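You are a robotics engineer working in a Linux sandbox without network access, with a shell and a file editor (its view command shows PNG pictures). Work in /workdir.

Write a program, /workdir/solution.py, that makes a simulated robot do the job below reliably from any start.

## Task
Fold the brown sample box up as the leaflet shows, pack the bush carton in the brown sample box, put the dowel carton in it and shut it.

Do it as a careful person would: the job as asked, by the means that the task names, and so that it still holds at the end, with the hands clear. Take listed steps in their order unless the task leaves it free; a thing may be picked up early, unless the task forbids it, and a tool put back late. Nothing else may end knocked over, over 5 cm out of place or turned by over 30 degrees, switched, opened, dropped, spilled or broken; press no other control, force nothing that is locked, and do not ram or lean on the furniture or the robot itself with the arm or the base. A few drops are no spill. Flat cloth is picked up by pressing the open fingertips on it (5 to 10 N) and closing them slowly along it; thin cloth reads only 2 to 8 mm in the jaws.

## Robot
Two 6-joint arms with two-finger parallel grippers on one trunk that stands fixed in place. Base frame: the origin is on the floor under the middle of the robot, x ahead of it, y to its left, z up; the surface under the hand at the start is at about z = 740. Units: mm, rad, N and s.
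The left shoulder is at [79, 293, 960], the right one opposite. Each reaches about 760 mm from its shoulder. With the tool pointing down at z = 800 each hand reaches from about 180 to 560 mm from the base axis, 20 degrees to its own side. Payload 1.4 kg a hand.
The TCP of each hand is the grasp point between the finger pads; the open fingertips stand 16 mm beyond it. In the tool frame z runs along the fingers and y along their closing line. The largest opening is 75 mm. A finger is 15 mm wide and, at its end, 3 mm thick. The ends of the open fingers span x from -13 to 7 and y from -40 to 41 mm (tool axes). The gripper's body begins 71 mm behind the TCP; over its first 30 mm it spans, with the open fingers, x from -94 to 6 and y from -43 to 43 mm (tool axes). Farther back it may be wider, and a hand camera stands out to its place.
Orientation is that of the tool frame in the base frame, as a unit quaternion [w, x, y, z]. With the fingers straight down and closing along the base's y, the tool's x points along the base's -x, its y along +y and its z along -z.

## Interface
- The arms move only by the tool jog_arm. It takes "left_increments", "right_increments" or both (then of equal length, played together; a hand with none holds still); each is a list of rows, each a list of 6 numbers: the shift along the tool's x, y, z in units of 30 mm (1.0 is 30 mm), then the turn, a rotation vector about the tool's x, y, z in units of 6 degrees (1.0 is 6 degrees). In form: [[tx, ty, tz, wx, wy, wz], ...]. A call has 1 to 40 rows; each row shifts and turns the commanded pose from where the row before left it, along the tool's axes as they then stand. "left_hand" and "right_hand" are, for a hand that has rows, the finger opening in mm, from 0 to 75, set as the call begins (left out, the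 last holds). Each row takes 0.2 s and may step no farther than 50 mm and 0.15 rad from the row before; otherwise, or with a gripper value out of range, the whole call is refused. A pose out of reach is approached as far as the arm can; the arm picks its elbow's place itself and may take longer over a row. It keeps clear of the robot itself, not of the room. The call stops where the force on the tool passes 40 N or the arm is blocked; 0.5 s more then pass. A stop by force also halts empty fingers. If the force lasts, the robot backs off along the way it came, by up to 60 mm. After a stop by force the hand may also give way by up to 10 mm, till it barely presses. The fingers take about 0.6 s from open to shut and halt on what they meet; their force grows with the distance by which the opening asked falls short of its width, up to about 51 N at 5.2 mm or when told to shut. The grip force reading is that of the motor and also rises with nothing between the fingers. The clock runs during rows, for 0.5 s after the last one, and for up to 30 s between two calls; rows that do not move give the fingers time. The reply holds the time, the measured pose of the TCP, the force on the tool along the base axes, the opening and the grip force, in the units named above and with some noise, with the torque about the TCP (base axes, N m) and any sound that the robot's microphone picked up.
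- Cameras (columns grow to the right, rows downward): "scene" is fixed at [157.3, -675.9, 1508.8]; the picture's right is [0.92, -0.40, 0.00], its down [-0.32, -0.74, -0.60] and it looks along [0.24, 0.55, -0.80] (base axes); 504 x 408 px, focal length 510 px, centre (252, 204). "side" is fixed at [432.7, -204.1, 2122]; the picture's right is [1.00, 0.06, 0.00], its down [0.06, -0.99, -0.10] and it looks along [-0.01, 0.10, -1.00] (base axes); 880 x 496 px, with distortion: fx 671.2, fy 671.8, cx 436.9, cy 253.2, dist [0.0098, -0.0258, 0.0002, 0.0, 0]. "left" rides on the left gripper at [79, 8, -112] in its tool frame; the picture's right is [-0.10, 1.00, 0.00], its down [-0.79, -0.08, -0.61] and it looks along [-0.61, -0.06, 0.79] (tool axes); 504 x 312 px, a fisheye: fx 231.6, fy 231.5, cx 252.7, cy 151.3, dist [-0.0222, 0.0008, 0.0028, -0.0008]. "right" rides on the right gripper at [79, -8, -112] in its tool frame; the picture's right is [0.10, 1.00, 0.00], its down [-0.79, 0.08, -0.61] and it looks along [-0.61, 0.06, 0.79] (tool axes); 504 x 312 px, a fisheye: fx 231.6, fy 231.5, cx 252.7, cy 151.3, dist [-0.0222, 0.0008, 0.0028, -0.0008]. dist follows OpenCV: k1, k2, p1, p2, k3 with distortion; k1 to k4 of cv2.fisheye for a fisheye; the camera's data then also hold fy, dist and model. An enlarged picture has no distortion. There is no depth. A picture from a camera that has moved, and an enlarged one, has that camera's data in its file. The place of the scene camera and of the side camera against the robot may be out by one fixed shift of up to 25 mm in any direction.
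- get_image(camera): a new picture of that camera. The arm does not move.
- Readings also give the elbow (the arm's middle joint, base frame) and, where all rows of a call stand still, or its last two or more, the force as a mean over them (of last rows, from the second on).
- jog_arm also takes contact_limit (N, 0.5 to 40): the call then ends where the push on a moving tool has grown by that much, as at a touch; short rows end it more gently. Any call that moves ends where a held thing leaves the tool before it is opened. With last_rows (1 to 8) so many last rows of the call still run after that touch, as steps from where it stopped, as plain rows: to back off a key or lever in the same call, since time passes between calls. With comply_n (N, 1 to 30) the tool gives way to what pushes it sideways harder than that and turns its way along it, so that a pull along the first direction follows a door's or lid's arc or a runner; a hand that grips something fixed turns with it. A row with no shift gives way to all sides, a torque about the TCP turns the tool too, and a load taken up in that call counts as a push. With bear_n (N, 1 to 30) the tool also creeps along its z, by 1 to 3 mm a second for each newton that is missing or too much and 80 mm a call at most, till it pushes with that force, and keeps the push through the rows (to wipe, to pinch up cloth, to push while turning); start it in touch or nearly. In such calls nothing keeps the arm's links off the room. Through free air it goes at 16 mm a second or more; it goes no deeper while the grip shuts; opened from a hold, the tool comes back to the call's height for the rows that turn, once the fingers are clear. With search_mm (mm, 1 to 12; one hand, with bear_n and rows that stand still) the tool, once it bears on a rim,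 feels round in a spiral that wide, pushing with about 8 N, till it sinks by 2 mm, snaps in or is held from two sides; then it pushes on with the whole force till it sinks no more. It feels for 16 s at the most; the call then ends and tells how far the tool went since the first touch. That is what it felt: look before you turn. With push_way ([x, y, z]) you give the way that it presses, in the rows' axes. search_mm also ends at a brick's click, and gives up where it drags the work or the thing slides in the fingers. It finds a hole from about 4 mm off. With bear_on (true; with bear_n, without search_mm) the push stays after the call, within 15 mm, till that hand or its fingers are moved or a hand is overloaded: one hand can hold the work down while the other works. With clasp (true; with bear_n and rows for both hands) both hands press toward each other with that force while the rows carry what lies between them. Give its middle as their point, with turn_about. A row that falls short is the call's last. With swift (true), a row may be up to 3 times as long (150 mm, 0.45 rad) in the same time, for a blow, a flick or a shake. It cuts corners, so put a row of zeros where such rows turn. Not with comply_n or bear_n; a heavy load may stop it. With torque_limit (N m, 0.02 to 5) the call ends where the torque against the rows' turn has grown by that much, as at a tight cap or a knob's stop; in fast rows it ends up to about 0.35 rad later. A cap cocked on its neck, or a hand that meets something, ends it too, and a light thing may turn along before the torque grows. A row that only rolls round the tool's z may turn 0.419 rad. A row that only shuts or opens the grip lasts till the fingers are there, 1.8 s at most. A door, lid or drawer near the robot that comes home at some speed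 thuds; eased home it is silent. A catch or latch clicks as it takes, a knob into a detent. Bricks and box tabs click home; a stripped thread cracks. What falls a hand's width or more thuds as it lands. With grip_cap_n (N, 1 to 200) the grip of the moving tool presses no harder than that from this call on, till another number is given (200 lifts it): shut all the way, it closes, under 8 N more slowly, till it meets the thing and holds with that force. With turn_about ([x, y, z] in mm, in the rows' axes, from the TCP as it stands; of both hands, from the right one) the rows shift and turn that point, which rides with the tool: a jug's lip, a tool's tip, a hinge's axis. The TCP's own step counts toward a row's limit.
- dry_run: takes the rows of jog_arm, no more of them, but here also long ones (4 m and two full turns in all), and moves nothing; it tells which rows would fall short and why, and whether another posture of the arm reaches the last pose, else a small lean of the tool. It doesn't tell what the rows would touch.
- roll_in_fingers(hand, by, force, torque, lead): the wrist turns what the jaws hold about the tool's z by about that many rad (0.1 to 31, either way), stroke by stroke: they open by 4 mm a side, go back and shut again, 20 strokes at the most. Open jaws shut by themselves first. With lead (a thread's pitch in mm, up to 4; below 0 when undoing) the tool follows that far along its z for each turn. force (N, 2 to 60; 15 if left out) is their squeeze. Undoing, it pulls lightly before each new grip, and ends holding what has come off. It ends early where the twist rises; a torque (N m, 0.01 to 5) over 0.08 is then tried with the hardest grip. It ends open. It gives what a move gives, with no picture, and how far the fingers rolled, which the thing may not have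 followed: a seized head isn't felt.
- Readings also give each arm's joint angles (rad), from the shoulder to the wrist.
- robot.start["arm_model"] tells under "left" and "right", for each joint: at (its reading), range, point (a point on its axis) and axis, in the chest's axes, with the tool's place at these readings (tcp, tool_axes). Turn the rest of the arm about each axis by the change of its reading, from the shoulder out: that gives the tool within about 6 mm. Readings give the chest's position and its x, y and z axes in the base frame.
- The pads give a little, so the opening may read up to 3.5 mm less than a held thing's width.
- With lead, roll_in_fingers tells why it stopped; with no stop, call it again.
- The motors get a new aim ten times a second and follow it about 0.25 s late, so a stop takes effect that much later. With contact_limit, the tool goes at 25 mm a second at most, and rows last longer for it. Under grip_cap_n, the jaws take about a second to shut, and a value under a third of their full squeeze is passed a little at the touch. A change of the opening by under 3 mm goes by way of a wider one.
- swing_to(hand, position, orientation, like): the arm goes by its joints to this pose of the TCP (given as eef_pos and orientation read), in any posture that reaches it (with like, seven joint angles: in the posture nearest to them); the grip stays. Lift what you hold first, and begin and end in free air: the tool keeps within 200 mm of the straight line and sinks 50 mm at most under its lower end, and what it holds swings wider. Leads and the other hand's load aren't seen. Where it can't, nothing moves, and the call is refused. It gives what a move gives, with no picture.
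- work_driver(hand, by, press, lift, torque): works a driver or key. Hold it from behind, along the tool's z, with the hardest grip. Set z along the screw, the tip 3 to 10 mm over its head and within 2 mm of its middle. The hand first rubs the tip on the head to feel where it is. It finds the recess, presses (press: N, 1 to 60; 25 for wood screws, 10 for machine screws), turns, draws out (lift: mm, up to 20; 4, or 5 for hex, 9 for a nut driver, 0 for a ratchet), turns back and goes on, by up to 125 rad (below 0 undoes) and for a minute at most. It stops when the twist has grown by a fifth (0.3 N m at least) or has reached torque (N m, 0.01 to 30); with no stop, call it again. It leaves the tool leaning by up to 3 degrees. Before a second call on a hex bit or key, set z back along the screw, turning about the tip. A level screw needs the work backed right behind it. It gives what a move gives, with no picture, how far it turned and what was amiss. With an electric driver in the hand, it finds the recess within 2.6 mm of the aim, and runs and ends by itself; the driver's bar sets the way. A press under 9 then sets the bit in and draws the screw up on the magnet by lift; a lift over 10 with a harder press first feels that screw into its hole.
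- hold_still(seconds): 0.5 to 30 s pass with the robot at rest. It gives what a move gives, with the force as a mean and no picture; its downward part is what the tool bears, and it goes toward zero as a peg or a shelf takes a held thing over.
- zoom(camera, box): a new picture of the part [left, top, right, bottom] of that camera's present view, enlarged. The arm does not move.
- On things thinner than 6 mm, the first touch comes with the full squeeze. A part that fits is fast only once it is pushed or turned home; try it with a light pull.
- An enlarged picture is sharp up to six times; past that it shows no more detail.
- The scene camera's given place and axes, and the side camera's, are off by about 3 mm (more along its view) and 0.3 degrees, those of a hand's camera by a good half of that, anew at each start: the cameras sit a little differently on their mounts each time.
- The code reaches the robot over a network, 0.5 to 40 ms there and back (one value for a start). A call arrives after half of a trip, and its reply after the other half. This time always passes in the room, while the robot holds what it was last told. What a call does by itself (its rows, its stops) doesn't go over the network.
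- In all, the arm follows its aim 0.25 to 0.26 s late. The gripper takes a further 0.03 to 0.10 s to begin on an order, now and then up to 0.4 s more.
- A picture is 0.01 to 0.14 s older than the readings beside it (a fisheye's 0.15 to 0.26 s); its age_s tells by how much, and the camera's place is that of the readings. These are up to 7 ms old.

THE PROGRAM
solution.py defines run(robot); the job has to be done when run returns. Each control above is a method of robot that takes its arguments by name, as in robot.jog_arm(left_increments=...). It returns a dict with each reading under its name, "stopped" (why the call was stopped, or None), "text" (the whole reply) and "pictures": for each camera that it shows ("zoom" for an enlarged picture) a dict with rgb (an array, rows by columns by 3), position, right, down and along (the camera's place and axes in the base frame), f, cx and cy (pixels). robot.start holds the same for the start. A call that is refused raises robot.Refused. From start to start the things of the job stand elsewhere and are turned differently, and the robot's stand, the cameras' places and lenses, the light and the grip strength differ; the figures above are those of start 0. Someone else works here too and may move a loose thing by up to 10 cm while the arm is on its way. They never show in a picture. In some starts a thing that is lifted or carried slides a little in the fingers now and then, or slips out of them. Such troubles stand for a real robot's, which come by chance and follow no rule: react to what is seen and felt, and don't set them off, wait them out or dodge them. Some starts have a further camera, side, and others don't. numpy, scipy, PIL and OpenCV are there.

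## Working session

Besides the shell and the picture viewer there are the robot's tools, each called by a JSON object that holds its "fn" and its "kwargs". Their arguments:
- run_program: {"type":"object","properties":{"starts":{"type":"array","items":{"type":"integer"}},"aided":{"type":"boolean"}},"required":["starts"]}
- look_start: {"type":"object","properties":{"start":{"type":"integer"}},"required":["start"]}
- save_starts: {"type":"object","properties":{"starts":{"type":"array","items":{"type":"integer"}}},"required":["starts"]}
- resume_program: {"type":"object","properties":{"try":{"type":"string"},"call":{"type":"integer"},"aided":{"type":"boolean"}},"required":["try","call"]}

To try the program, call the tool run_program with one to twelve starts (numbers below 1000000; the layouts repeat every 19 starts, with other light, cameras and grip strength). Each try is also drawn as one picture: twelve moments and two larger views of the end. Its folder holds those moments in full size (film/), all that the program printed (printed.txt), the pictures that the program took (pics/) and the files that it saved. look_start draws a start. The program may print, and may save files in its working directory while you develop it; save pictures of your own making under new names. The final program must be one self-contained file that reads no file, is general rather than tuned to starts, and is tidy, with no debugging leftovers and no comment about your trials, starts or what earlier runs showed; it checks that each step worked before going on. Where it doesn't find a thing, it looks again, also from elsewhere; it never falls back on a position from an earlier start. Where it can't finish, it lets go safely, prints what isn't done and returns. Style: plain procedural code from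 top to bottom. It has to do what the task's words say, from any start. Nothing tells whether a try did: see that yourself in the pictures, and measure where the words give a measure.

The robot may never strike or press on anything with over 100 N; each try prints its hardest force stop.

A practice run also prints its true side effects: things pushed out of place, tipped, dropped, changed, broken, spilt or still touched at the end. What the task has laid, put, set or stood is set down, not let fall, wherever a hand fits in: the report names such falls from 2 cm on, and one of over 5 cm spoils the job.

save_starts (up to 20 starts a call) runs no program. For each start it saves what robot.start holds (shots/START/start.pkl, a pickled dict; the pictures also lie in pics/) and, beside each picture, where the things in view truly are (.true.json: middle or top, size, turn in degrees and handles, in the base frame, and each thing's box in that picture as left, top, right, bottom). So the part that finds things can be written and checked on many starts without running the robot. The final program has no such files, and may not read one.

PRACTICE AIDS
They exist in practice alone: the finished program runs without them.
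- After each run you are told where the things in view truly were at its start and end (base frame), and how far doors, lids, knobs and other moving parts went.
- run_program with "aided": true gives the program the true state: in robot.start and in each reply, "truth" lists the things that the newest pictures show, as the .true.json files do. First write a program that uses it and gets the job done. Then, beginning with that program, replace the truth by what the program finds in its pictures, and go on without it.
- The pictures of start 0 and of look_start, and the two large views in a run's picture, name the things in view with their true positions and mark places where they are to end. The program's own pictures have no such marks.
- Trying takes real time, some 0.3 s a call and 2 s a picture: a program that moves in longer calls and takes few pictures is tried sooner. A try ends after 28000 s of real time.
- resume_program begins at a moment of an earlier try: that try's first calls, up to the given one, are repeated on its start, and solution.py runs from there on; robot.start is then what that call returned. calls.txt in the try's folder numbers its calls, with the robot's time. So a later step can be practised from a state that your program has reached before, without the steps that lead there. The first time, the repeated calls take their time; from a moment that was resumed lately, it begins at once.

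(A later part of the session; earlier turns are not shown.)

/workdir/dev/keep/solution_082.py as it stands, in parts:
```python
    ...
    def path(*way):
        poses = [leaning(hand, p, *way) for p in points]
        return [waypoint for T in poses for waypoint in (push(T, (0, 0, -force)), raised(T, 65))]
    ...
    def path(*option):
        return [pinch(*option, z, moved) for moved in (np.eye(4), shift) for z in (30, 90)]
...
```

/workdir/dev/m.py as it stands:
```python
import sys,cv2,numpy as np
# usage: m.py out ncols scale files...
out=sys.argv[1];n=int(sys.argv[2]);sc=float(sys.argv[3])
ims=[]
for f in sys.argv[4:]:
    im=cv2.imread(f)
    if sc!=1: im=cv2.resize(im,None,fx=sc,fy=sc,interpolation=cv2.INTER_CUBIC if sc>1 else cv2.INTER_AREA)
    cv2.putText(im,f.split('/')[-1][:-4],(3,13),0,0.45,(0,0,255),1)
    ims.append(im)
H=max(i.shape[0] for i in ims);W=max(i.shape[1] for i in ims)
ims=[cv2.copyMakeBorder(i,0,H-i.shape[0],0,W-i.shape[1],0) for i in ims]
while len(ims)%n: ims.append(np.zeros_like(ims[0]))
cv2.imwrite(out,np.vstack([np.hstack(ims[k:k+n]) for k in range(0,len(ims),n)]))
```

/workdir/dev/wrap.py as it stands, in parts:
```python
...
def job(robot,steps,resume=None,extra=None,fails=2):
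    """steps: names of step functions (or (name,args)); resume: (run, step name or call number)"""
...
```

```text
truly, at the end (base frame, mm): brown sample box middle [381.0, 10.0, 741.0], turned 3.0 degrees; bush carton middle [414.0, 5.0, 751.0], turned 92.0 degrees; brown sample box inside top [381.0, 12.0, 743.0], turned 3.0 degrees; dowel carton middle [346.0, -3.0, 751.0], turned -87.0 degrees; brown sample box left front ear middle [322.0, -66.0, 769.0], turned to 89.6 degrees (shut 90.0, open 0.0); brown sample box wall top middle [384.0, -63.0, 797.0], turned to 77.8 degrees (shut 90.0, open 0.0); brown sample box front wall middle [385.0, -67.0, 769.0], turned to 89.6 degrees (shut 90.0, open 0.0); brown sample box inner wall middle [384.0, -60.0, 771.0], turned to 101.3 degrees (shut 90.0, open 0.0); brown sample box lid flap middle [384.0, -55.0, 768.0], turned to 86.2 degrees (shut 90.0, open 0.0); brown sample box right front ear middle [447.0, -60.0, 769.0], turned to 89.6 degrees (shut 90.0, open 0.0); brown sample box left back ear middle [315.0, 80.0, 769.0], turned to 89.5 degrees (shut 90.0, open 0.0); brown sample box left side middle [289.0, 5.0, 769.0], turned to 89.6 degrees (shut 90.0, open 0.0); brown sample box back wall middle [377.0, 87.0, 769.0], turned to 88.4 degrees (shut 90.0, open 0.0); brown sample box left lid wing middle [295.0, 10.0, 773.0], turned to 92.2 degrees (shut 90.0, open 0.0); brown sample box lid middle [380.0, 16.0, 794.0], turned to 93.7 degrees (shut 90.0, open 0.0); brown sample box right back ear middle [439.0, 86.0, 769.0], turned to 89.5 degrees (shut 90.0, open 0.0)
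truly, parts that move: brown sample box left side turns from 90 (shut) to 0 (open) degrees: -0 at the start, -0 to 140.8 on the way, 89.6 at the end; brown sample box left front ear turns from 90 (shut) to 0 (open) degrees: -0 at the start, -9.5 to 135.6 on the way, 89.6 at the end; brown sample box front wall turns from 90 (shut) to 0 (open) degrees: -0 at the start, -1.7 to 92.2 on the way, 89.6 at the end; brown sample box wall top turns from 90 (shut) to 0 (open) degrees: -0 at the start, -0.6 to 79.9 on the way, 77.8 at the end; brown sample box left back ear turns from 90 (shut) to 0 (open) degrees: 0 at the start, -9.7 to 152.8 on the way, 89.5 at the end; brown sample box back wall turns from 90 (shut) to 0 (open) degrees: -0 at the start, -1 to 90.4 on the way, 88.4 at the end; brown sample box inner wall turns from 90 (shut) to 0 (open) degrees: -0 at the start, -0.1 to 124.7 on the way, 101.3 at the end; brown sample box right side turns from 90 (shut) to 0 (open) degrees: -0 at the start, -0 to 138.9 on the way, 89.6 at the end
The box is folded, packed and shut.

start 54: the program ran to its end; ended at 1229 s after 725 calls; force stops 3, the hardest at 40 N; side effects: none; picture: runs/082_start54/film.png
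truly, at the start (base frame, mm): brown sample box middle [335.0, -211.0, 741.0], turned 158.0 degrees; bush carton middle [443.0, 118.0, 748.0], turned -102.0 degrees; brown sample box inside top [335.0, -212.0, 743.0], turned 158.0 degrees; dowel carton middle [605.0, 48.0, 748.0], turned 36.0 degrees; brown sample box back wall middle [295.0, -307.0, 741.0], turned to -0.0 degrees (shut 90.0, open 0.0); brown sample box front wall middle [375.0, -114.0, 741.0], turned to -0.0 degrees (shut 90.0, open 0.0); brown sample box right side middle [225.0, -165.0, 741.0], turned to -0.0 degrees (shut 90.0, open 0.0); brown sample box left side middle [445.0, -256.0, 741.0], turned to -0.0 degrees (shut 90.0, open 0.0); brown sample box wall top middle [387.0, -86.0, 741.0], turned to -0.0 degrees (shut 90.0, open 0.0); brown sample box right back ear middle [186.0, -260.0, 741.0], turned to 0.0 degrees (shut 90.0, open 0.0); brown sample box right front ear middle [264.0, -71.0, 741.0], turned to -0.0 degrees (shut 90.0, open 0.0); brown sample box left back ear middle [406.0, -351.0, 741.0], turned to 0.0 degrees (shut 90.0, open 0.0); brown sample box left front ear middle [484.0, -162.0, 741.0], turned to -0.0 degrees (shut 90.0, open 0.0); brown sample box inner wall middle [398.0, -58.0, 741.0], turned to -0.0 degrees (shut 90.0, open 0.0); brown sample box lid middle [257.0, -399.0, 741.0], turned to 0.0 degrees (shut 90.0, open 0.0); brown sample box right lid wing middle [156.0, -360.0, 741.0], turned to 0.0 degrees (shut 90.0, open 0.0)
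truly, at the end (base frame, mm): brown sample box middle [378.0, -12.0, 741.0], turned 177.0 degrees; bush carton middle [413.0, -10.0, 751.0], turned 87.0 degrees; brown sample box inside top [378.0, -14.0, 743.0], turned 177.0 degrees; dowel carton middle [345.0, -7.0, 751.0], turned -94.0 degrees; brown sample box right front ear middle [320.0, 65.0, 769.0], turned to 89.6 degrees (shut 90.0, open 0.0); brown sample box wall top middle [383.0, 61.0, 797.0], turned to 78.5 degrees (shut 90.0, open 0.0); brown sample box front wall middle [383.0, 65.0, 769.0], turned to 89.6 degrees (shut 90.0, open 0.0); brown sample box inner wall middle [382.0, 58.0, 771.0], turned to 100.6 degrees (shut 90.0, open 0.0); brown sample box lid flap middle [382.0, 53.0, 767.0], turned to 86.3 degrees (shut 90.0, open 0.0); brown sample box left front ear middle [445.0, 58.0, 769.0], turned to 89.6 degrees (shut 90.0, open 0.0); brown sample box right back ear middle [312.0, -82.0, 769.0], turned to 89.5 degrees (shut 90.0, open 0.0); brown sample box right side middle [287.0, -7.0, 769.0], turned to 89.6 degrees (shut 90.0, open 0.0); brown sample box back wall middle [374.0, -89.0, 769.0], turned to 88.9 degrees (shut 90.0, open 0.0); brown sample box right lid wing middle [292.0, -11.0, 772.0], turned to 91.9 degrees (shut 90.0, open 0.0); brown sample box lid middle [378.0, -18.0, 793.0], turned to 93.7 degrees (shut 90.0, open 0.0); brown sample box left back ear middle [436.0, -89.0, 769.0], turned to 89.5 degrees (shut 90.0, open 0.0)
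truly, parts that move: brown sample box back wall turns from 90 (shut) to 0 (open) degrees: -0 at the start, -0.4 to 90.5 on the way, 88.9 at the end; brown sample box front wall turns from 90 (shut) to 0 (open) degrees: -0 at the start, -0.3 to 92.3 on the way, 89.6 at the end; brown sample box right side turns from 90 (shut) to 0 (open) degrees: -0 at the start, -0 to 140.5 on the way, 89.6 at the end; brown sample box left side turns from 90 (shut) to 0 (open) degrees: -0 at the start, -0.1 to 142.6 on the way, 89.6 at the end; brown sample box wall top turns from 90 (shut) to 0 (open) degrees: -0 at the start, -0.9 to 79.5 on the way, 78.5 at the end; brown sample box right back ear turns from 90 (shut) to 0 (open) degrees: 0 at the start, -9.2 to 152.1 on the way, 89.5 at the end; brown sample box right front ear turns from 90 (shut) to 0 (open) degrees: -0 at the start, -9 to 137.9 on the way, 89.6 at the end; brown sample box left back ear turns from 90 (shut) to 0 (open) degrees: 0 at the start, -13.6 to 151.9 on the way, 89.5 at the end
lift: stopped in row 2 (right hand): the force on the tool passed its limit at 40 N (the readings are from after the stop); the commanded pose is now the measured one
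lift: stopped in row 2 (right hand): the force on the tool passed its limit at 40 N (the readings are from after the stop); the commanded pose is now the measured one
lift: stopped in row 2 (right hand): the force on the tool passed its limit at 40 N (the readings are from after the stop); the commanded pose is now the measured one
The box is folded, packed and shut.

start 55: the program ran to its end; ended at 2176 s after 1340 calls; force stops 2, the hardest at 48 N; side effects: none; picture: runs/082_start55/film.png
truly, at the start (base frame, mm): brown sample box middle [346.0, -152.0, 741.0], turned -156.0 degrees; bush carton middle [570.0, 213.0, 748.0], turned -19.0 degrees; brown sample box inside top [346.0, -153.0, 743.0], turned -156.0 degrees; dowel carton middle [610.0, 92.0, 748.0], turned -178.0 degrees; brown sample box back wall middle [388.0, -247.0, 741.0], turned to -0.0 degrees (shut 90.0, open 0.0); brown sample box right side middle [237.0, -200.0, 741.0], turned to -0.0 degrees (shut 90.0, open 0.0); brown sample box right back ear middle [279.0, -294.0, 741.0], turned to 0.0 degrees (shut 90.0, open 0.0); brown sample box left side middle [455.0, -103.0, 741.0], turned to -0.0 degrees (shut 90.0, open 0.0); brown sample box front wall middle [303.0, -56.0, 741.0], turned to -0.0 degrees (shut 90.0, open 0.0); brown sample box left back ear middle [496.0, -197.0, 741.0], turned to 0.0 degrees (shut 90.0, open 0.0); brown sample box lid middle [428.0, -337.0, 741.0], turned to 0.0 degrees (shut 90.0, open 0.0); brown sample box wall top middle [291.0, -28.0, 741.0], turned to -0.0 degrees (shut 90.0, open 0.0); brown sample box right front ear middle [195.0, -106.0, 741.0], turned to -0.0 degrees (shut 90.0, open 0.0); brown sample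 box left front ear middle [413.0, -9.0, 741.0], turned to -0.0 degrees (shut 90.0, open 0.0); brown sample box right lid wing middle [331.0, -384.0, 741.0], turned to 0.0 degrees (shut 90.0, open 0.0); brown sample box inner wall middle [279.0, 0.0, 741.0], turned to -0.0 degrees (shut 90.0, open 0.0)
truly, at the end (base frame, mm): brown sample box middle [379.0, -12.0, 741.0], turned 175.0 degrees; bush carton middle [411.0, -14.0, 751.0], turned -95.0 degrees; brown sample box inside top [379.0, -14.0, 743.0], turned 175.0 degrees; dowel carton middle [343.0, -5.0, 751.0], turned 84.0 degrees; brown sample box right front ear middle [324.0, 67.0, 769.0], turned to 89.6 degrees (shut 90.0, open 0.0); brown sample box wall top middle [386.0, 61.0, 797.0], turned to 79.2 degrees (shut 90.0, open 0.0); brown sample box front wall middle [386.0, 65.0, 769.0], turned to 89.6 degrees (shut 90.0, open 0.0); brown sample box inner wall middle [386.0, 57.0, 771.0], turned to 99.9 degrees (shut 90.0, open 0.0); brown sample box lid flap middle [385.0, 53.0, 768.0], turned to 86.6 degrees (shut 90.0, open 0.0); brown sample box left front ear middle [448.0, 55.0, 769.0], turned to 89.6 degrees (shut 90.0, open 0.0); brown sample box right side middle [288.0, -4.0, 769.0], turned to 89.6 degrees (shut 90.0, open 0.0); brown sample box right lid wing middle [292.0, -8.0, 773.0], turned to 89.6 degrees (shut 90.0, open 0.0); brown sample box lid middle [379.0, -18.0, 794.0], turned to 93.4 degrees (shut 90.0, open 0.0); brown sample box right back ear middle [310.0, -79.0, 769.0], turned to 89.5 degrees (shut 90.0, open 0.0); brown sample box back wall middle [372.0, -89.0, 769.0], turned to 88.7 degrees (shut 90.0, open 0.0); brown sample box left back ear middle [435.0, -91.0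, 769.0], turned to 89.5 degrees (shut 90.0, open 0.0)
truly, parts that move: brown sample box back wall turns from 90 (shut) to 0 (open) degrees: -0 at the start, -1.5 to 90.4 on the way, 88.7 at the end; brown sample box right side turns from 90 (shut) to 0 (open) degrees: -0 at the start, -0 to 136.9 on the way, 89.6 at the end; brown sample box right back ear turns from 90 (shut) to 0 (open) degrees: 0 at the start, -3.3 to 152.2 on the way, 89.5 at the end; brown sample box left side turns from 90 (shut) to 0 (open) degrees: -0 at the start, -0 to 140.6 on the way, 89.6 at the end; brown sample box front wall turns from 90 (shut) to 0 (open) degrees: -0 at the start, -1.4 to 93.2 on the way, 89.6 at the end; brown sample box left back ear turns from 90 (shut) to 0 (open) degrees: 0 at the start, -9.3 to 151.8 on the way, 89.5 at the end; brown sample box lid turns from 90 (shut) to 0 (open) degrees: 0 at the start, -2.1 to 93.4 on the way, 93.4 at the end; brown sample box wall top turns from 90 (shut) to 0 (open) degrees: -0 at the start, -0.6 to 81 on the way, 79.2 at the end
lift: stopped in row 2 (right hand): the force on the tool passed its limit at 47 N (the readings are from after the stop); the commanded pose is now the measured one
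inspect: the right hand cannot reach its goal
could not draw back: a row fell short
could not draw back: a row fell short
lift: stopped in row 2 (right hand): the force on the tool passed its limit at 48 N (the readings are from after the stop); the commanded pose is now the measured one
The box is folded, packed and shut.

start 56: the program ran to its end; ended at 1276 s after 747 calls; force stops 1, the hardest at 40 N; side effects: none; picture: runs/082_start56/film.png
truly, at the start (base frame, mm): brown sample box middle [310.0, -222.0, 741.0], turned 174.0 degrees; bush carton middle [609.0, 148.0, 748.0], turned -31.0 degrees; brown sample box inside top [310.0, -224.0, 743.0], turned 174.0 degrees; dowel carton middle [449.0, 108.0, 748.0], turned 160.0 degrees; brown sample box front wall middle [320.0, -119.0, 741.0], turned to -0.0 degrees (shut 90.0, open 0.0); brown sample box left side middle [429.0, -234.0, 741.0], turned to -0.0 degrees (shut 90.0, open 0.0); brown sample box back wall middle [300.0, -326.0, 741.0], turned to -0.0 degrees (shut 90.0, open 0.0); brown sample box wall top middle [323.0, -88.0, 741.0], turned to -0.0 degrees (shut 90.0, open 0.0); brown sample box left front ear middle [439.0, -132.0, 741.0], turned to -0.0 degrees (shut 90.0, open 0.0); brown sample box right side middle [192.0, -211.0, 741.0], turned to -0.0 degrees (shut 90.0, open 0.0); brown sample box left back ear middle [419.0, -336.0, 741.0], turned to 0.0 degrees (shut 90.0, open 0.0); brown sample box inner wall middle [326.0, -58.0, 741.0], turned to -0.0 degrees (shut 90.0, open 0.0); brown sample box right front ear middle [202.0, -109.0, 741.0], turned to -0.0 degrees (shut 90.0, open 0.0); brown sample box right back ear middle [182.0, -313.0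, 741.0], turned to 0.0 degrees (shut 90.0, open 0.0); brown sample box lid middle [291.0, -425.0, 741.0], turned to 0.0 degrees (shut 90.0, open 0.0); brown sample box left lid wing middle [398.0, -439.0, 741.0], turned to 0.0 degrees (shut 90.0, open 0.0)
truly, at the end (base frame, mm): brown sample box middle [378.0, -17.0, 741.0], turned 177.0 degrees; bush carton middle [412.0, -14.0, 751.0], turned -93.0 degrees; brown sample box inside top [378.0, -19.0, 743.0], turned 177.0 degrees; dowel carton middle [340.0, -14.0, 751.0], turned 87.0 degrees; brown sample box right front ear middle [320.0, 60.0, 769.0], turned to 89.6 degrees (shut 90.0, open 0.0); brown sample box wall top middle [382.0, 56.0, 797.0], turned to 79.2 degrees (shut 90.0, open 0.0); brown sample box front wall middle [382.0, 60.0, 769.0], turned to 89.6 degrees (shut 90.0, open 0.0); brown sample box inner wall middle [382.0, 53.0, 771.0], turned to 99.9 degrees (shut 90.0, open 0.0); brown sample box lid flap middle [381.0, 48.0, 767.0], turned to 86.1 degrees (shut 90.0, open 0.0); brown sample box left front ear middle [444.0, 53.0, 769.0], turned to 89.6 degrees (shut 90.0, open 0.0); brown sample box right back ear middle [312.0, -87.0, 769.0], turned to 89.5 degrees (shut 90.0, open 0.0); brown sample box back wall middle [374.0, -94.0, 769.0], turned to 88.7 degrees (shut 90.0, open 0.0); brown sample box right side middle [286.0, -12.0, 769.0], turned to 89.6 degrees (shut 90.0, open 0.0); brown sample box right lid wing middle [291.0, -16.0, 772.0], turned to 90.1 degrees (shut 90.0, open 0.0); brown sample box lid middle [378.0, -23.0, 793.0], turned to 93.8 degrees (shut 90.0, open 0.0); brown sample box left back ear middle [436.0, -94.0, 769.0], turned to 89.5 degrees (shut 90.0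, open 0.0)
truly, parts that move: brown sample box front wall turns from 90 (shut) to 0 (open) degrees: -0 at the start, -1.8 to 92 on the way, 89.6 at the end; brown sample box left side turns from 90 (shut) to 0 (open) degrees: -0 at the start, -0 to 139.3 on the way, 89.6 at the end; brown sample box back wall turns from 90 (shut) to 0 (open) degrees: -0 at the start, -2.6 to 90.5 on the way, 88.7 at the end; brown sample box wall top turns from 90 (shut) to 0 (open) degrees: -0 at the start, -2.4 to 79.8 on the way, 79.2 at the end; brown sample box left front ear turns from 90 (shut) to 0 (open) degrees: -0 at the start, -9.5 to 137.7 on the way, 89.6 at the end; brown sample box right side turns from 90 (shut) to 0 (open) degrees: -0 at the start, -0 to 139.4 on the way, 89.6 at the end; brown sample box left back ear turns from 90 (shut) to 0 (open) degrees: 0 at the start, -9.4 to 152.9 on the way, 89.5 at the end; brown sample box inner wall turns from 90 (shut) to 0 (open) degrees: -0 at the start, -0 to 123 on the way, 99.9 at the end
drag: stopped in row 6 (right hand): the force on the tool passed its limit at 40 N (the readings are from after the stop); the commanded pose is now the measured one
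The box is folded, packed and shut.

start 61: the program ran to its end; ended at 1140 s after 644 calls; force stops 0; side effects: none; picture: runs/082_start61/film.png
truly, at the start (base frame, mm): brown sample box middle [424.0, -219.0, 741.0], turned -177.0 degrees; bush carton middle [618.0, 111.0, 748.0], turned 9.0 degrees; brown sample box inside top [424.0, -221.0, 743.0], turned -177.0 degrees; dowel carton middle [452.0, 284.0, 748.0], turned -49.0 degrees; brown sample box right side middle [305.0, -225.0, 741.0], turned to -0.0 degrees (shut 90.0, open 0.0); brown sample box right front ear middle [301.0, -122.0, 741.0], turned to -0.0 degrees (shut 90.0, open 0.0); brown sample box front wall middle [419.0, -115.0, 741.0], turned to -0.0 degrees (shut 90.0, open 0.0); brown sample box wall top middle [418.0, -84.0, 741.0], turned to -0.0 degrees (shut 90.0, open 0.0); brown sample box right back ear middle [310.0, -327.0, 741.0], turned to 0.0 degrees (shut 90.0, open 0.0); brown sample box back wall middle [429.0, -324.0, 741.0], turned to -0.0 degrees (shut 90.0, open 0.0); brown sample box inner wall middle [417.0, -54.0, 741.0], turned to -0.0 degrees (shut 90.0, open 0.0); brown sample box left side middle [543.0, -214.0, 741.0], turned to -0.0 degrees (shut 90.0, open 0.0); brown sample box left front ear middle [538.0, -112.0, 741.0], turned to -0.0 degrees (shut 90.0, open 0.0); brown sample box right lid wing middle [325.0, -431.0, 741.0], turned to 0.0 degrees (shut 90.0, open 0.0); brown sample box left back ear middle [548.0, -317.0, 741.0], turned to 0.0 degrees (shut 90.0, open 0.0); brown sample box lid middle [433.0, -423.0, 741.0], turned to 0.0 degrees (shut 90.0, open 0.0)
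truly, at the end (base frame, mm): brown sample box middle [380.0, -9.0, 741.0], turned 177.0 degrees; bush carton middle [413.0, -9.0, 751.0], turned -93.0 degrees; brown sample box inside top [380.0, -11.0, 743.0], turned 177.0 degrees; dowel carton middle [344.0, -6.0, 751.0], turned -93.0 degrees; brown sample box right front ear middle [322.0, 67.0, 769.0], turned to 89.6 degrees (shut 90.0, open 0.0); brown sample box wall top middle [384.0, 64.0, 797.0], turned to 80.1 degrees (shut 90.0, open 0.0); brown sample box front wall middle [384.0, 67.0, 769.0], turned to 89.6 degrees (shut 90.0, open 0.0); brown sample box inner wall middle [384.0, 60.0, 771.0], turned to 99.0 degrees (shut 90.0, open 0.0); brown sample box lid flap middle [383.0, 56.0, 768.0], turned to 86.9 degrees (shut 90.0, open 0.0); brown sample box left front ear middle [446.0, 61.0, 769.0], turned to 89.6 degrees (shut 90.0, open 0.0); brown sample box right side middle [288.0, -4.0, 769.0], turned to 89.5 degrees (shut 90.0, open 0.0); brown sample box right lid wing middle [293.0, -8.0, 773.0], turned to 90.2 degrees (shut 90.0, open 0.0); brown sample box right back ear middle [314.0, -79.0, 769.0], turned to 89.5 degrees (shut 90.0, open 0.0); brown sample box back wall middle [376.0, -86.0, 769.0], turned to 88.9 degrees (shut 90.0, open 0.0); brown sample box lid middle [380.0, -15.0, 794.0], turned to 93.1 degrees (shut 90.0, open 0.0); brown sample box left back ear middle [438.0, -86.0, 769.0], turned to 89.5 degrees (shut 90.0, open 0.0)
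truly, parts that move: brown sample box right side turns from 90 (shut) to 0 (open) degrees: -0 at the start, -0 to 140.2 on the way, 89.5 at the end; brown sample box right front ear turns from 90 (shut) to 0 (open) degrees: -0 at the start, -8.3 to 136.3 on the way, 89.6 at the end; brown sample box front wall turns from 90 (shut) to 0 (open) degrees: -0 at the start, -1 to 91.4 on the way, 89.6 at the end; brown sample box wall top turns from 90 (shut) to 0 (open) degrees: -0 at the start, -0.7 to 81.6 on the way, 80.1 at the end; brown sample box right back ear turns from 90 (shut) to 0 (open) degrees: 0 at the start, -8.5 to 150.3 on the way, 89.5 at the end; brown sample box back wall turns from 90 (shut) to 0 (open) degrees: -0 at the start, -0.7 to 90.4 on the way, 88.9 at the end; brown sample box inner wall turns from 90 (shut) to 0 (open) degrees: -0 at the start, -0 to 125.2 on the way, 99 at the end; brown sample box left side turns from 90 (shut) to 0 (open) degrees: -0 at the start, -0 to 142.1 on the way, 89.5 at the end
The box is folded, packed and shut.
```

View /workdir/runs/082_start46/film.png

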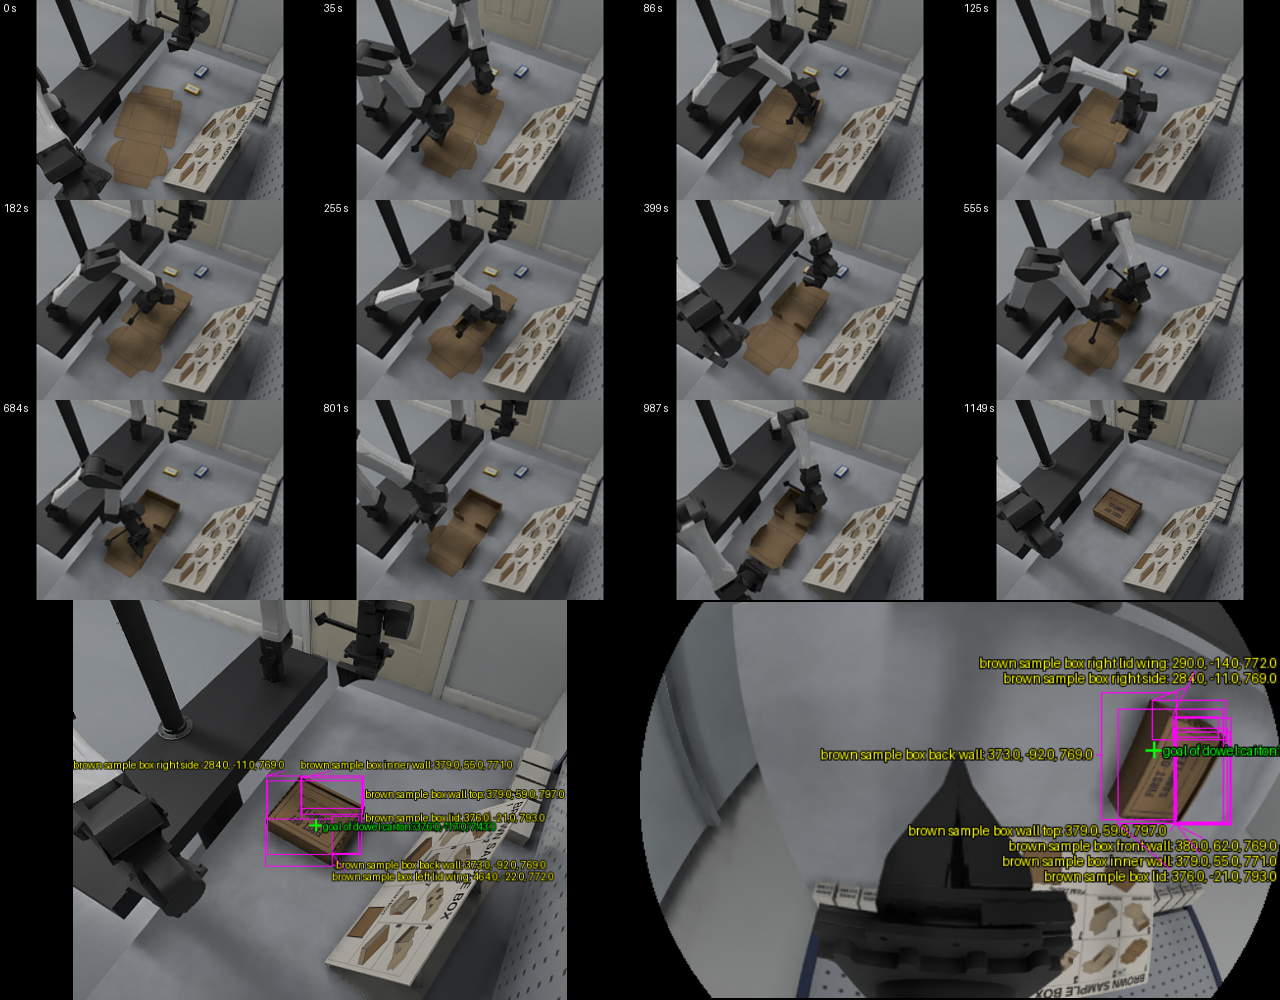

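View /workdir/runs/082_start55/film.png

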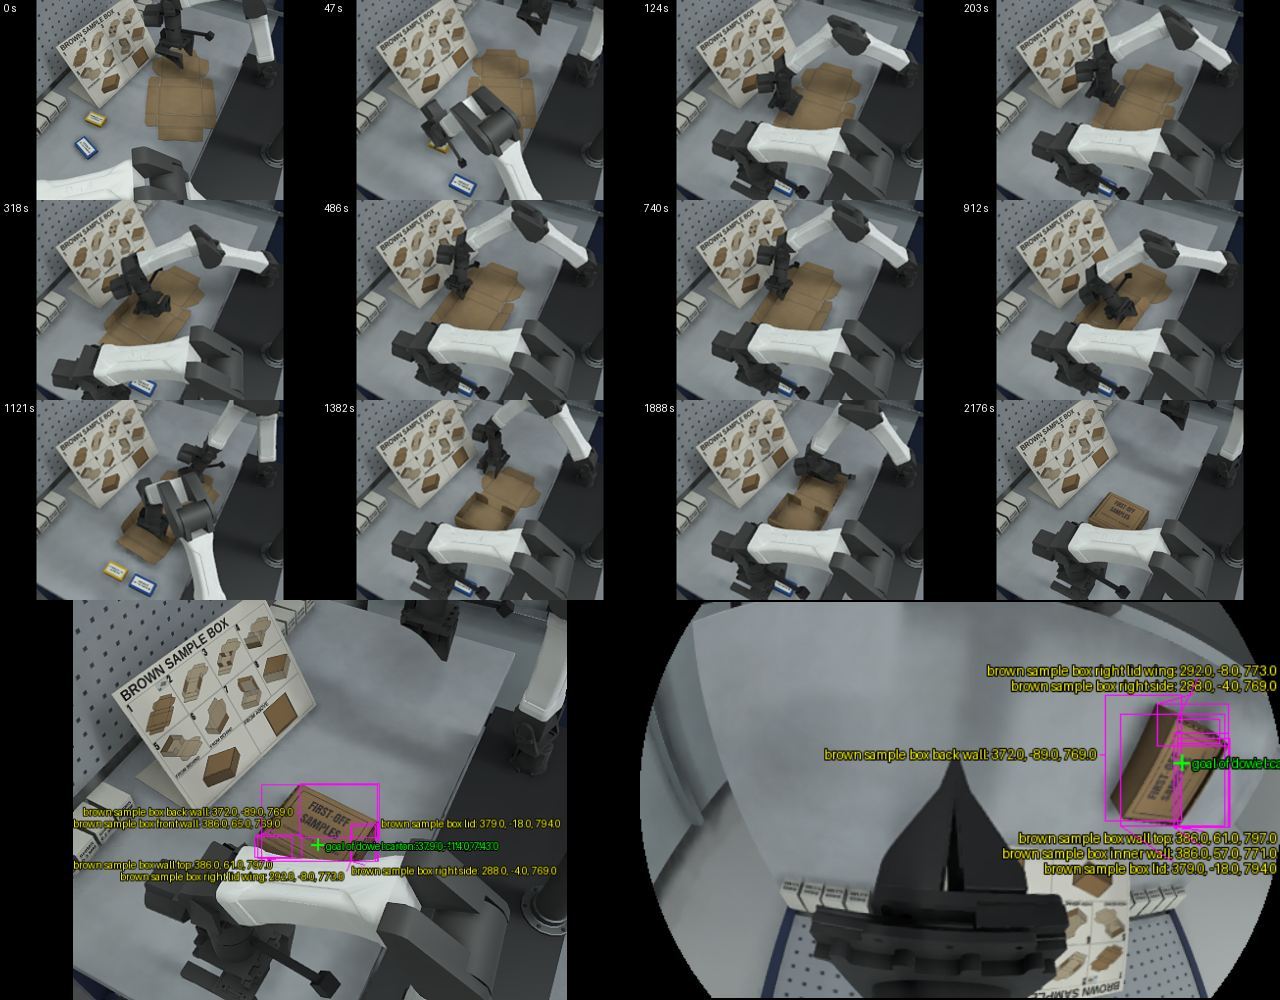

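```bash
cd /workdir; ls runs/082_start55 runs/082_start55/film; ls runs/082_start55/pics | wc -l; head -20 runs/082_start55/calls.txt | cut -c1-200; cat runs/082_start55/printed.txt
```

```text
runs/082_start55:
calls.txt
film
film.png
pics
printed.txt
solution.py

runs/082_start55/film:
00_0s.png
01_47s.png
02_124s.png
03_203s.png
04_318s.png
05_486s.png
06_740s.png
07_912s.png
08_1121s.png
09_1382s.png
10_1888s.png
11_2176s.png
304
1 2.6 s jog_arm
2 2.6 s get_image
3 2.6 s get_image
4 4.3 s jog_arm
5 4.3 s get_image
6 4.3 s get_image
7 5.9 s jog_arm
8 5.9 s get_image
9 5.9 s get_image
10 8.4 s jog_arm
11 8.5 s get_image
12 8.5 s get_image
13 12.6 s jog_arm
14 14.9 s jog_arm
15 14.9 s get_image
16 16.2 s jog_arm
17 18.3 s jog_arm
18 20.7 s jog_arm
19 21.6 s jog_arm
20 22.5 s jog_arm
lift: stopped in row 2 (right hand): the force on the tool passed its limit at 47 N (the readings are from after the stop); the commanded pose is now the measured one
inspect: the right hand cannot reach its goal
could not draw back: a row fell short
could not draw back: a row fell short
lift: stopped in row 2 (right hand): the force on the tool passed its limit at 48 N (the readings are from after the stop); the commanded pose is now the measured one
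The box is folded, packed and shut.
```

```bash
cd /workdir; ls runs/082_start46/pics/*.png | tail -8; python3 dev/m.py dev/v/a.png 3 0.85 $(ls runs/082_start46/pics/*.png | tail -6); cat dev/full.py; cat dev/wrap.py; cat dev/lt.py; cat dev/lifts.py
```

```text
runs/082_start46/pics/673_left.png
runs/082_start46/pics/679_left.png
runs/082_start46/pics/682_left.png
runs/082_start46/pics/688_left.png
runs/082_start46/pics/694_left.png
runs/082_start46/pics/697_left.png
runs/082_start46/pics/704_left.png
runs/082_start46/pics/727_left.png
import sys; sys.path.insert(0,'/workdir/dev')
import wrap
def run(robot):
    wrap.job(robot,['find_blank','park_cartons','lay_out_blank','fold_sides','fold_ears','fold_front','crease_lid','raise_back','pack_bush','pack_dowel','shut_box'],fails=12)
"""development wrapper: logs calls, pictures and state; not part of the final program"""
import sys,glob,copy,pickle,time,types,traceback,os
import numpy as np
np.set_printoptions(suppress=True,linewidth=220)
def build():
    src='\n\n'.join(open(f).read().rstrip('\n')+'\n' for f in sorted(glob.glob('/workdir/dev/parts/*.py')))
    return src
def load(src=None,path='<sol>'):
    m=types.ModuleType('sol');exec(compile(src or build(),path,'exec'),m.__dict__);return m
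NAMES={'right side':'near side','left side':'far side','right front ear':'near front ear','left front ear':'far front ear','right back ear':'near back ear','left back ear':'far back ear','front wall':'front','wall top':'top','inner wall':'inner','back wall':'back','lid':'lid','right lid wing':'near wing','left lid wing':'far wing','lid flap':'flap'}
def truth(t,side=1):
    """(place, angles, cartons, tilt) in the virtual world"""
    if not t: return None,{},{},0
    d={e['name']:e for e in t};ang={};P=[];Q=[]
    for k,n in NAMES.items():
        e=d.get('brown sample box '+k)
        if e is None: continue
        if side<0: n=n.replace('near','@').replace('far','near').replace('@','far')
        ang[n]=e['now']
        p={'near side':(91.5,0),'far side':(-91.5,0),'front':(0,-76.5),'back':(0,76.5)}.get(n)
        if p: P.append(p);Q.append(np.array(e['pivot'][:2])*(1,side))
    b=d.get('brown sample box');place=None
    if b: P.append((0,0));Q.append(np.array(b['centre'][:2])*(1,side))
    if len(P)>1:
        P=np.array(P)@[1,1j];Q=np.array(Q)@[1,1j]
        y=np.angle(((Q-Q.mean())*np.conj(P-P.mean())).sum());c=Q.mean()-P.mean()*np.exp(1j*y)
        place=np.array([c.real,c.imag,np.degrees(y)%360])
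    cart={n:np.array([e['centre'][0],side*e['centre'][1],side*e['yaw'],e['centre'][2],e.get('tilt',0)]) for n in ('bush','dowel') for e in [d.get(n+' carton')] if e}
    return place,ang,cart,(b or {}).get('tilt',0)
class Proxy:
    def __init__(s,robot,sol,n=0):
        s.r=robot;s.sol=sol;s.n=n;s.start=robot.start;s.Refused=robot.Refused;s.hist={};s.log=[];s.pics=[];s.marks={};s.truth=robot.start.get('truth');s.t=robot.start.get('time_s',0);s.tag=''
    def state(s): return {k:(v if k in('start','arm','sets') else copy.deepcopy(v)) for k,v in vars(s.sol.S).items() if k not in('robot','reply')}
    def __getattr__(s,name):
        def call(**a):
            S=s.sol.S;s.hist[s.n]=s.state()
            r=getattr(s.r,name)(**a);s.n+=1;s.t=r.get('time_s',s.t);s.truth=r.get('truth',s.truth)
            st=[f.name for f in traceback.extract_stack()[:-1] if f.filename.endswith('sol.py')]
            e=dict(n=s.n,name=name,args={k:(v if not k.endswith('ments') else len(v)) for k,v in a.items()},r={k:v for k,v in r.items() if k!='pictures'},stack=st,tag=s.tag)
            s.log.append(e)
            for k,p in r.get('pictures',{}).items(): s.pics.append(dict(n=s.n,cam=a.get('camera'),pic=p,stack=st))
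            extra=[l for l in r['text'].split('\n') if l and not l.startswith(('left_','right_','time_s','chest','left joints','right joints','stops so far','truth'))]
            if extra and name!='get_image' and name!='zoom' and 'left the tool' not in extra[0]: print(f'  [{s.n}] {st[-4:-2]}',' | '.join(extra)[:170])
            return r
        return call
    def save(s):
        s.hist[s.n]=s.state()
        pickle.dump(dict(hist=s.hist,log=s.log,pics=s.pics,marks=s.marks),open('dev.pkl','wb'))
def folder(run): return glob.glob(f'/workdir/runs/{run:03d}_*')[0]
def data(run): return pickle.load(open(folder(run)+'/dev.pkl','rb'))
def setup(robot):
    src=build();path=os.path.abspath('sol.py');open(path,'w').write(src);sol=load(src,path)
    return sol,Proxy(robot,sol)
def say(*a): print(*a,file=open('notes.txt','a'))
def instrument(m,P):
    """print what the program believes beside the truth"""
    S=m.S;look=m.look;choose=m.choose
    def short(n): return ''.join(w[0] for w in n.split()[:-1])+n.split()[-1][:4]
    def tr(): return truth(P.truth,S.side)
    def lk(h,*u):
        t=time.time();ok=look(h,*u);p,a,c,tilt=tr()
        d='' if p is None else ' d'+str(((S.place-p+180)%360-180).round(1))
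        say(f'{P.n} t{P.t:.0f} look {h[0]}',ok if not ok else '',S.place.round().astype(int),d,' '.join(f"{short(n)} {S.angles[n]:.0f}/{a.get(n,float('nan')):.0f}" for n in m.PANELS if n in u or (n in a and abs(a[n]-S.angles[n])>4)),f'tilt{tilt}'*(tilt>1))
        return ok
    m.look=lk
    sc=m.see_carton
    def see(h,name,hover):
        ok=sc(h,name,hover);c=tr()[2].get(name);p=S.cartons[name]
        say(f'{P.n} t{P.t:.0f} carton',name,h[0],ok,p.round().astype(int),'' if c is None else ((p-c[:3]+90)%180-90).round(1));return ok
    m.see_carton=see
    def ch(h,path,options,*a,**k):
        r=choose(h,path,options,*a,**k);who=traceback.extract_stack()[-2].name
        if not who.startswith('way_to') and (r[1]<5 or P.verbose): say('  choose',who,h[0],r[0],round(r[1]))
        return r
    m.choose=ch;P.verbose=False
class Abort(Exception): pass
def job(robot,steps,resume=None,extra=None,fails=2):
    """steps: names of step functions (or (name,args)); resume: (run, step name or call number)"""
    m,P=setup(robot);S=m.S;t0=time.time();instrument(m,P);m.P=P
    try:
        if resume:
            d=data(resume[0],robot) ;n=d['marks'].get(resume[1],resume[1]);vars(S).update(copy.deepcopy(d['hist'][n] if n not in d.get('at',{}) else d['at'][n]))
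            S.robot=P;S.reply=robot.start;P.n=n;P.hist={k:v for k,v in d['hist'].items() if k<=n};P.marks={k:v for k,v in d['marks'].items() if v<=n}
        else: m.begin(P)
        if extra: extra(m,P)
        rt=m.retreat;cnt=[0]
        def retreat():
            cnt[0]+=1
            if cnt[0]>fails: raise Abort()
            rt()
        m.retreat=retreat
        for name in steps:
            P.marks[name]=P.n
            ok=name(m,P) if callable(name) else m.attempt(getattr(m,name))
            if callable(name): del P.marks[name]
            p,a,c,_=truth(P.truth,S.side)
            print(f"== {getattr(name,'__name__',name)} {ok} call {P.n} t{P.t:.0f}",'' if p is None else p.round().astype(int))
            if ok is False: break
        print('wall',round(time.time()-t0),' '.join(f'{k}:{v:.0f}' for k,v in truth(P.truth,S.side)[1].items()))
    except Abort: print('ABORT',P.n)
    finally: P.save()
def data(run,robot=None):
    fs=glob.glob(f'/workdir/runs/{run:03d}_*') if isinstance(run,int) else glob.glob(f'/workdir/runs/{run}')
    if len(fs)>1: fs=[f for f in fs if f.split('_')[-1]==os.getcwd().split('_')[-1]]
    return pickle.load(open(fs[0]+'/dev.pkl','rb'))
"""detailed trace of lift passes: lt.py RUN [all]"""
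import sys,glob
from off import *
for run in sorted(glob.glob(f'/workdir/runs/{sys.argv[1]}*')):
    d=pickle.load(open(run+'/dev.pkl','rb'));seq=[];cur=None
    for l in d['log']:
        if 'lift' in l['stack']:
            if cur is None: cur=[];seq.append(cur)
            cur.append(l)
        else: cur=None
    for c in seq:
        side=d['hist'][c[0]['n']].get('side',1)
        tr=[wrap.truth(l['r'].get('truth'),side) for l in c]
        state(d,c[0]['n'])
        h=[h for h in m.HANDS if m.real(h)+'_increments' in c[0]['args']][0]
        q=m.apply(m.inv(m.on_table(*S.place))@m.where(h),m.TIP)
        n=min((np.linalg.norm(q[:2]-m.PANELS[n][3].mean(0)),n) for n in m.CREASES if m.CREASES[n][0]==h)[1]
        a0=tr[0][1].get(n,0);out=[]
        if a0>8 and len(sys.argv)<3: continue
        for l,t in zip(c[1:-2],tr[1:-2]):
            if l['name']!='jog_arm' or l['n'] not in d['hist']: continue
            state(d,l['n']);T=m.where(h);w=m.reading(h,'width')
            Tc=m.inv(m.crease_frame(n))@T
            lean=np.degrees(np.arcsin(Tc[1,2]))
            tx=5 if (Tc[:3,0][2]<-.1) else -8 if Tc[:3,0][2]>.1 else 0
            tp=m.apply(Tc,[(tx,-w/2,16),(tx,w/2,16)]);tp=tp[np.argsort(tp[:,0])]
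            roll=np.degrees(np.arctan2(tp[1,2]-tp[0,2],tp[1,0]-tp[0,0]));a=t[1].get(n,0)
            if roll<-1:
                if h+'_hand' in l['args'] or m.OTHER[h]+'_hand' in l['args']: out.append(f"x{tp[0,0]:.0f} dz{tp[0,2]-tp[1,2]:.1f} w{w:.1f} G{m.reading(h,'gripper_force'):.0f}")
            elif roll<30: out.append(f"[r{roll:.0f} d{a-roll:.1f} x{tp[0,0]:.0f} w{w:.0f} G{m.reading(h,'gripper_force'):.0f}]")
        top=max(t[1].get(n,0) for t in tr)
        print(run[-9:],c[0]['n'],n[:6],f'lean{lean:.0f} a{a0:.0f}','OK ' if top>30 else 'BAD',f'{top:.0f}','|'.join(out))
"""statistics of the lift passes"""
import sys,glob
from off import *
for run in [r for a in sys.argv[1:] for r in sorted(glob.glob(f'/workdir/runs/{a}*'))]:
    d=pickle.load(open(run+'/dev.pkl','rb'));seq=[];cur=None
    for l in d['log']:
        if 'lift' in l['stack']:
            if cur is None: cur=[];seq.append(cur)
            cur.append(l)
        else: cur=None
    for c in seq:
        if c[0]['n'] not in d['hist']: continue
        side=d['hist'][c[0]['n']].get('side',1)
        tr=[wrap.truth(l['r'].get('truth'),side) for l in c]
        state(d,c[0]['n'])
        h=[h for h in m.HANDS if m.real(h)+'_increments' in c[0]['args']][0]
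        T=m.where(h);best=None
        for n in m.CREASES:
            if m.CREASES[n][0]!=h: continue
            p=m.apply(m.inv(m.crease_frame(n))@T,m.TIP);q=m.apply(m.inv(m.on_table(*S.place))@T,m.TIP)
            e=np.linalg.norm(q[:2]-m.PANELS[n][3].mean(0))
            if best is None or e<best[0]: best=(e,n)
        n=best[1];a0=tr[0][1].get(n,0)
        if a0>6: continue
        out=[]
        for l,t in zip(c[1:8],tr[1:8]):
            if l['name']!='jog_arm' or l['n'] not in d['hist']: continue
            state(d,l['n']);T=m.where(h);w=m.reading(h,'width')
            C=m.crease_frame(n);Tc=m.inv(C)@T
            lean=np.degrees(np.arcsin(Tc[1,2]))
            tx=5 if (Tc[:3,0][2]<-.1) else -8 if Tc[:3,0][2]>.1 else 0
            tp=m.apply(Tc,[(tx,-w/2,16),(tx,w/2,16)]);tp=tp[np.argsort(tp[:,0])]
            roll=np.degrees(np.arctan2(tp[1,2]-tp[0,2],tp[1,0]-tp[0,0]))
            if 'fingers' in l['stack'] or not out: out.append(f"x{tp[0,0]:.1f} dz{tp[0,2]-tp[1,2]:.1f} w{w:.1f} G{m.reading(h,'gripper_force'):.0f}");r0=roll
            else:
                out.append(f"[r{roll-r0:.1f} a{t[1].get(n,0):.1f} G{m.reading(h,'gripper_force'):.0f}]")
                if roll>16: break
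        top=max(t[1].get(n,0) for t in tr)
        print(run[-9:],c[0]['n'],n[:6],f'lean{lean:.0f} a{a0:.0f}','OK ' if top>30 else 'BAD',f'{top:.0f}','|'.join(out))
```

View /workdir/dev/v/a.png

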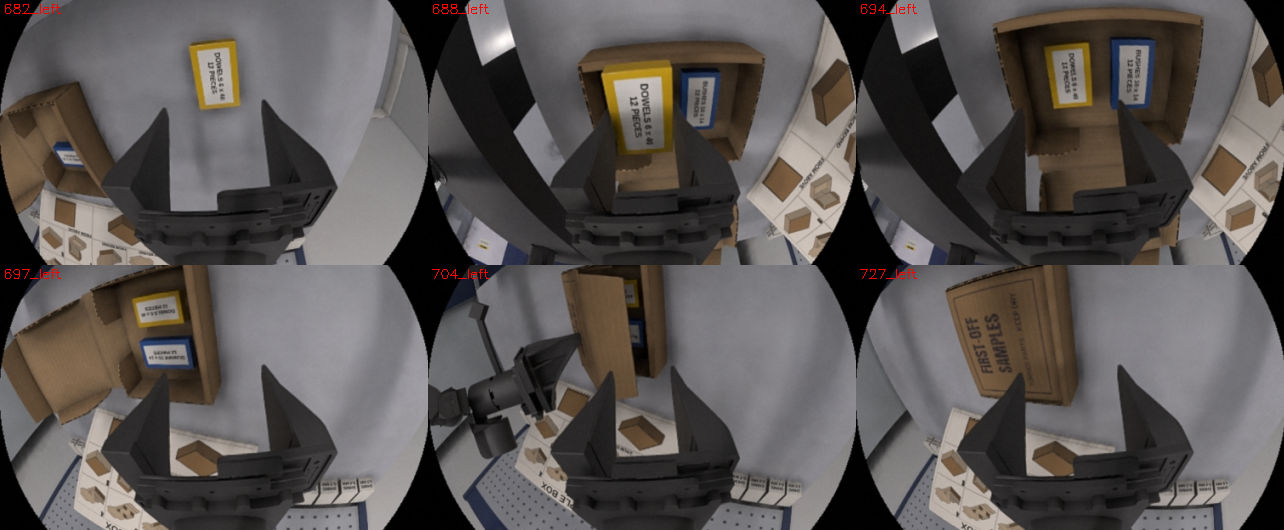

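```bash
cd /workdir; cat > solution.py <<'EOF'
import sys; sys.path.insert(0,'/workdir/dev')
import wrap
def run(robot):
    wrap.job(robot,['find_blank','park_cartons','lay_out_blank','fold_sides','fold_ears','fold_front','crease_lid'],fails=12)
EOF
ls runs/082_start55/pics/*.png | sed 's/.*\///' | tr '\n' ' '; echo
```

```text
000_left.png 000_right.png 000_scene.png 000_side.png 002_left.png 003_right.png 005_left.png 006_right.png 009_left.png 010_right.png 012_left.png 013_right.png 017_left.png 028_left.png 041_left.png 052_left.png 064_right.png 076_right.png 078_left.png 079_right.png 082_left.png 083_right.png 085_left.png 086_right.png 089_left.png 090_right.png 092_left.png 093_right.png 096_left.png 097_right.png 1008_right.png 101_right.png 1024_right.png 1034_right.png 1037_right.png 1051_right.png 1067_right.png 1085_right.png 1105_right.png 1116_right.png 1126_right.png 1129_right.png 1139_right.png 1149_right.png 1152_right.png 1163_right.png 117_right.png 1182_right.png 1202_right.png 1212_right.png 1215_right.png 1232_right.png 1253_right.png 126_right.png 1271_right.png 1291_right.png 1294_left.png 129_right.png 1309_left.png 1320_left.png 1323_left.png 1329_left.png 1335_left.png 1338_left.png 1347_left.png 1348_right.png 1351_left.png 1357_left.png 1359_left.png 1361_left.png 1362_right.png 1366_left.png 1372_left.png 1378_left.png 1381_left.png 1387_left.png 1410_left.png 148_right.png 168_right.png 188_right.png 208_right.png 219_right.png 230_right.png 233_right.png 258_right.png 269_right.png 272_right.png 294_right.png 305_right.png 316_right.png 326_right.png 337_right.png 348_right.png 351_right.png 362_right.png 372_right.png 383_right.png 393_right.png 404_right.png 407_right.png 418_right.png 428_right.png 439_right.png 449_right.png 460_right.png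 463_right.png 473_right.png 484_right.png 494_right.png 505_right.png 515_right.png 518_right.png 528_right.png 539_right.png 549_right.png 560_right.png 570_right.png 573_right.png 584_right.png 587_right.png 603_right.png 613_right.png 624_right.png 627_right.png 648_right.png 658_right.png 677_right.png 696_right.png 707_right.png 710_right.png 723_right.png 739_right.png 742_left.png 758_left.png 776_left.png 779_left.png 793_left.png 807_left.png 833_left.png 874_left.png 877_right.png 887_right.png 890_right.png 904_right.png 917_right.png 928_right.png 931_right.png 947_right.png 966_right.png 976_right.png 979_right.png 997_right.png 
```

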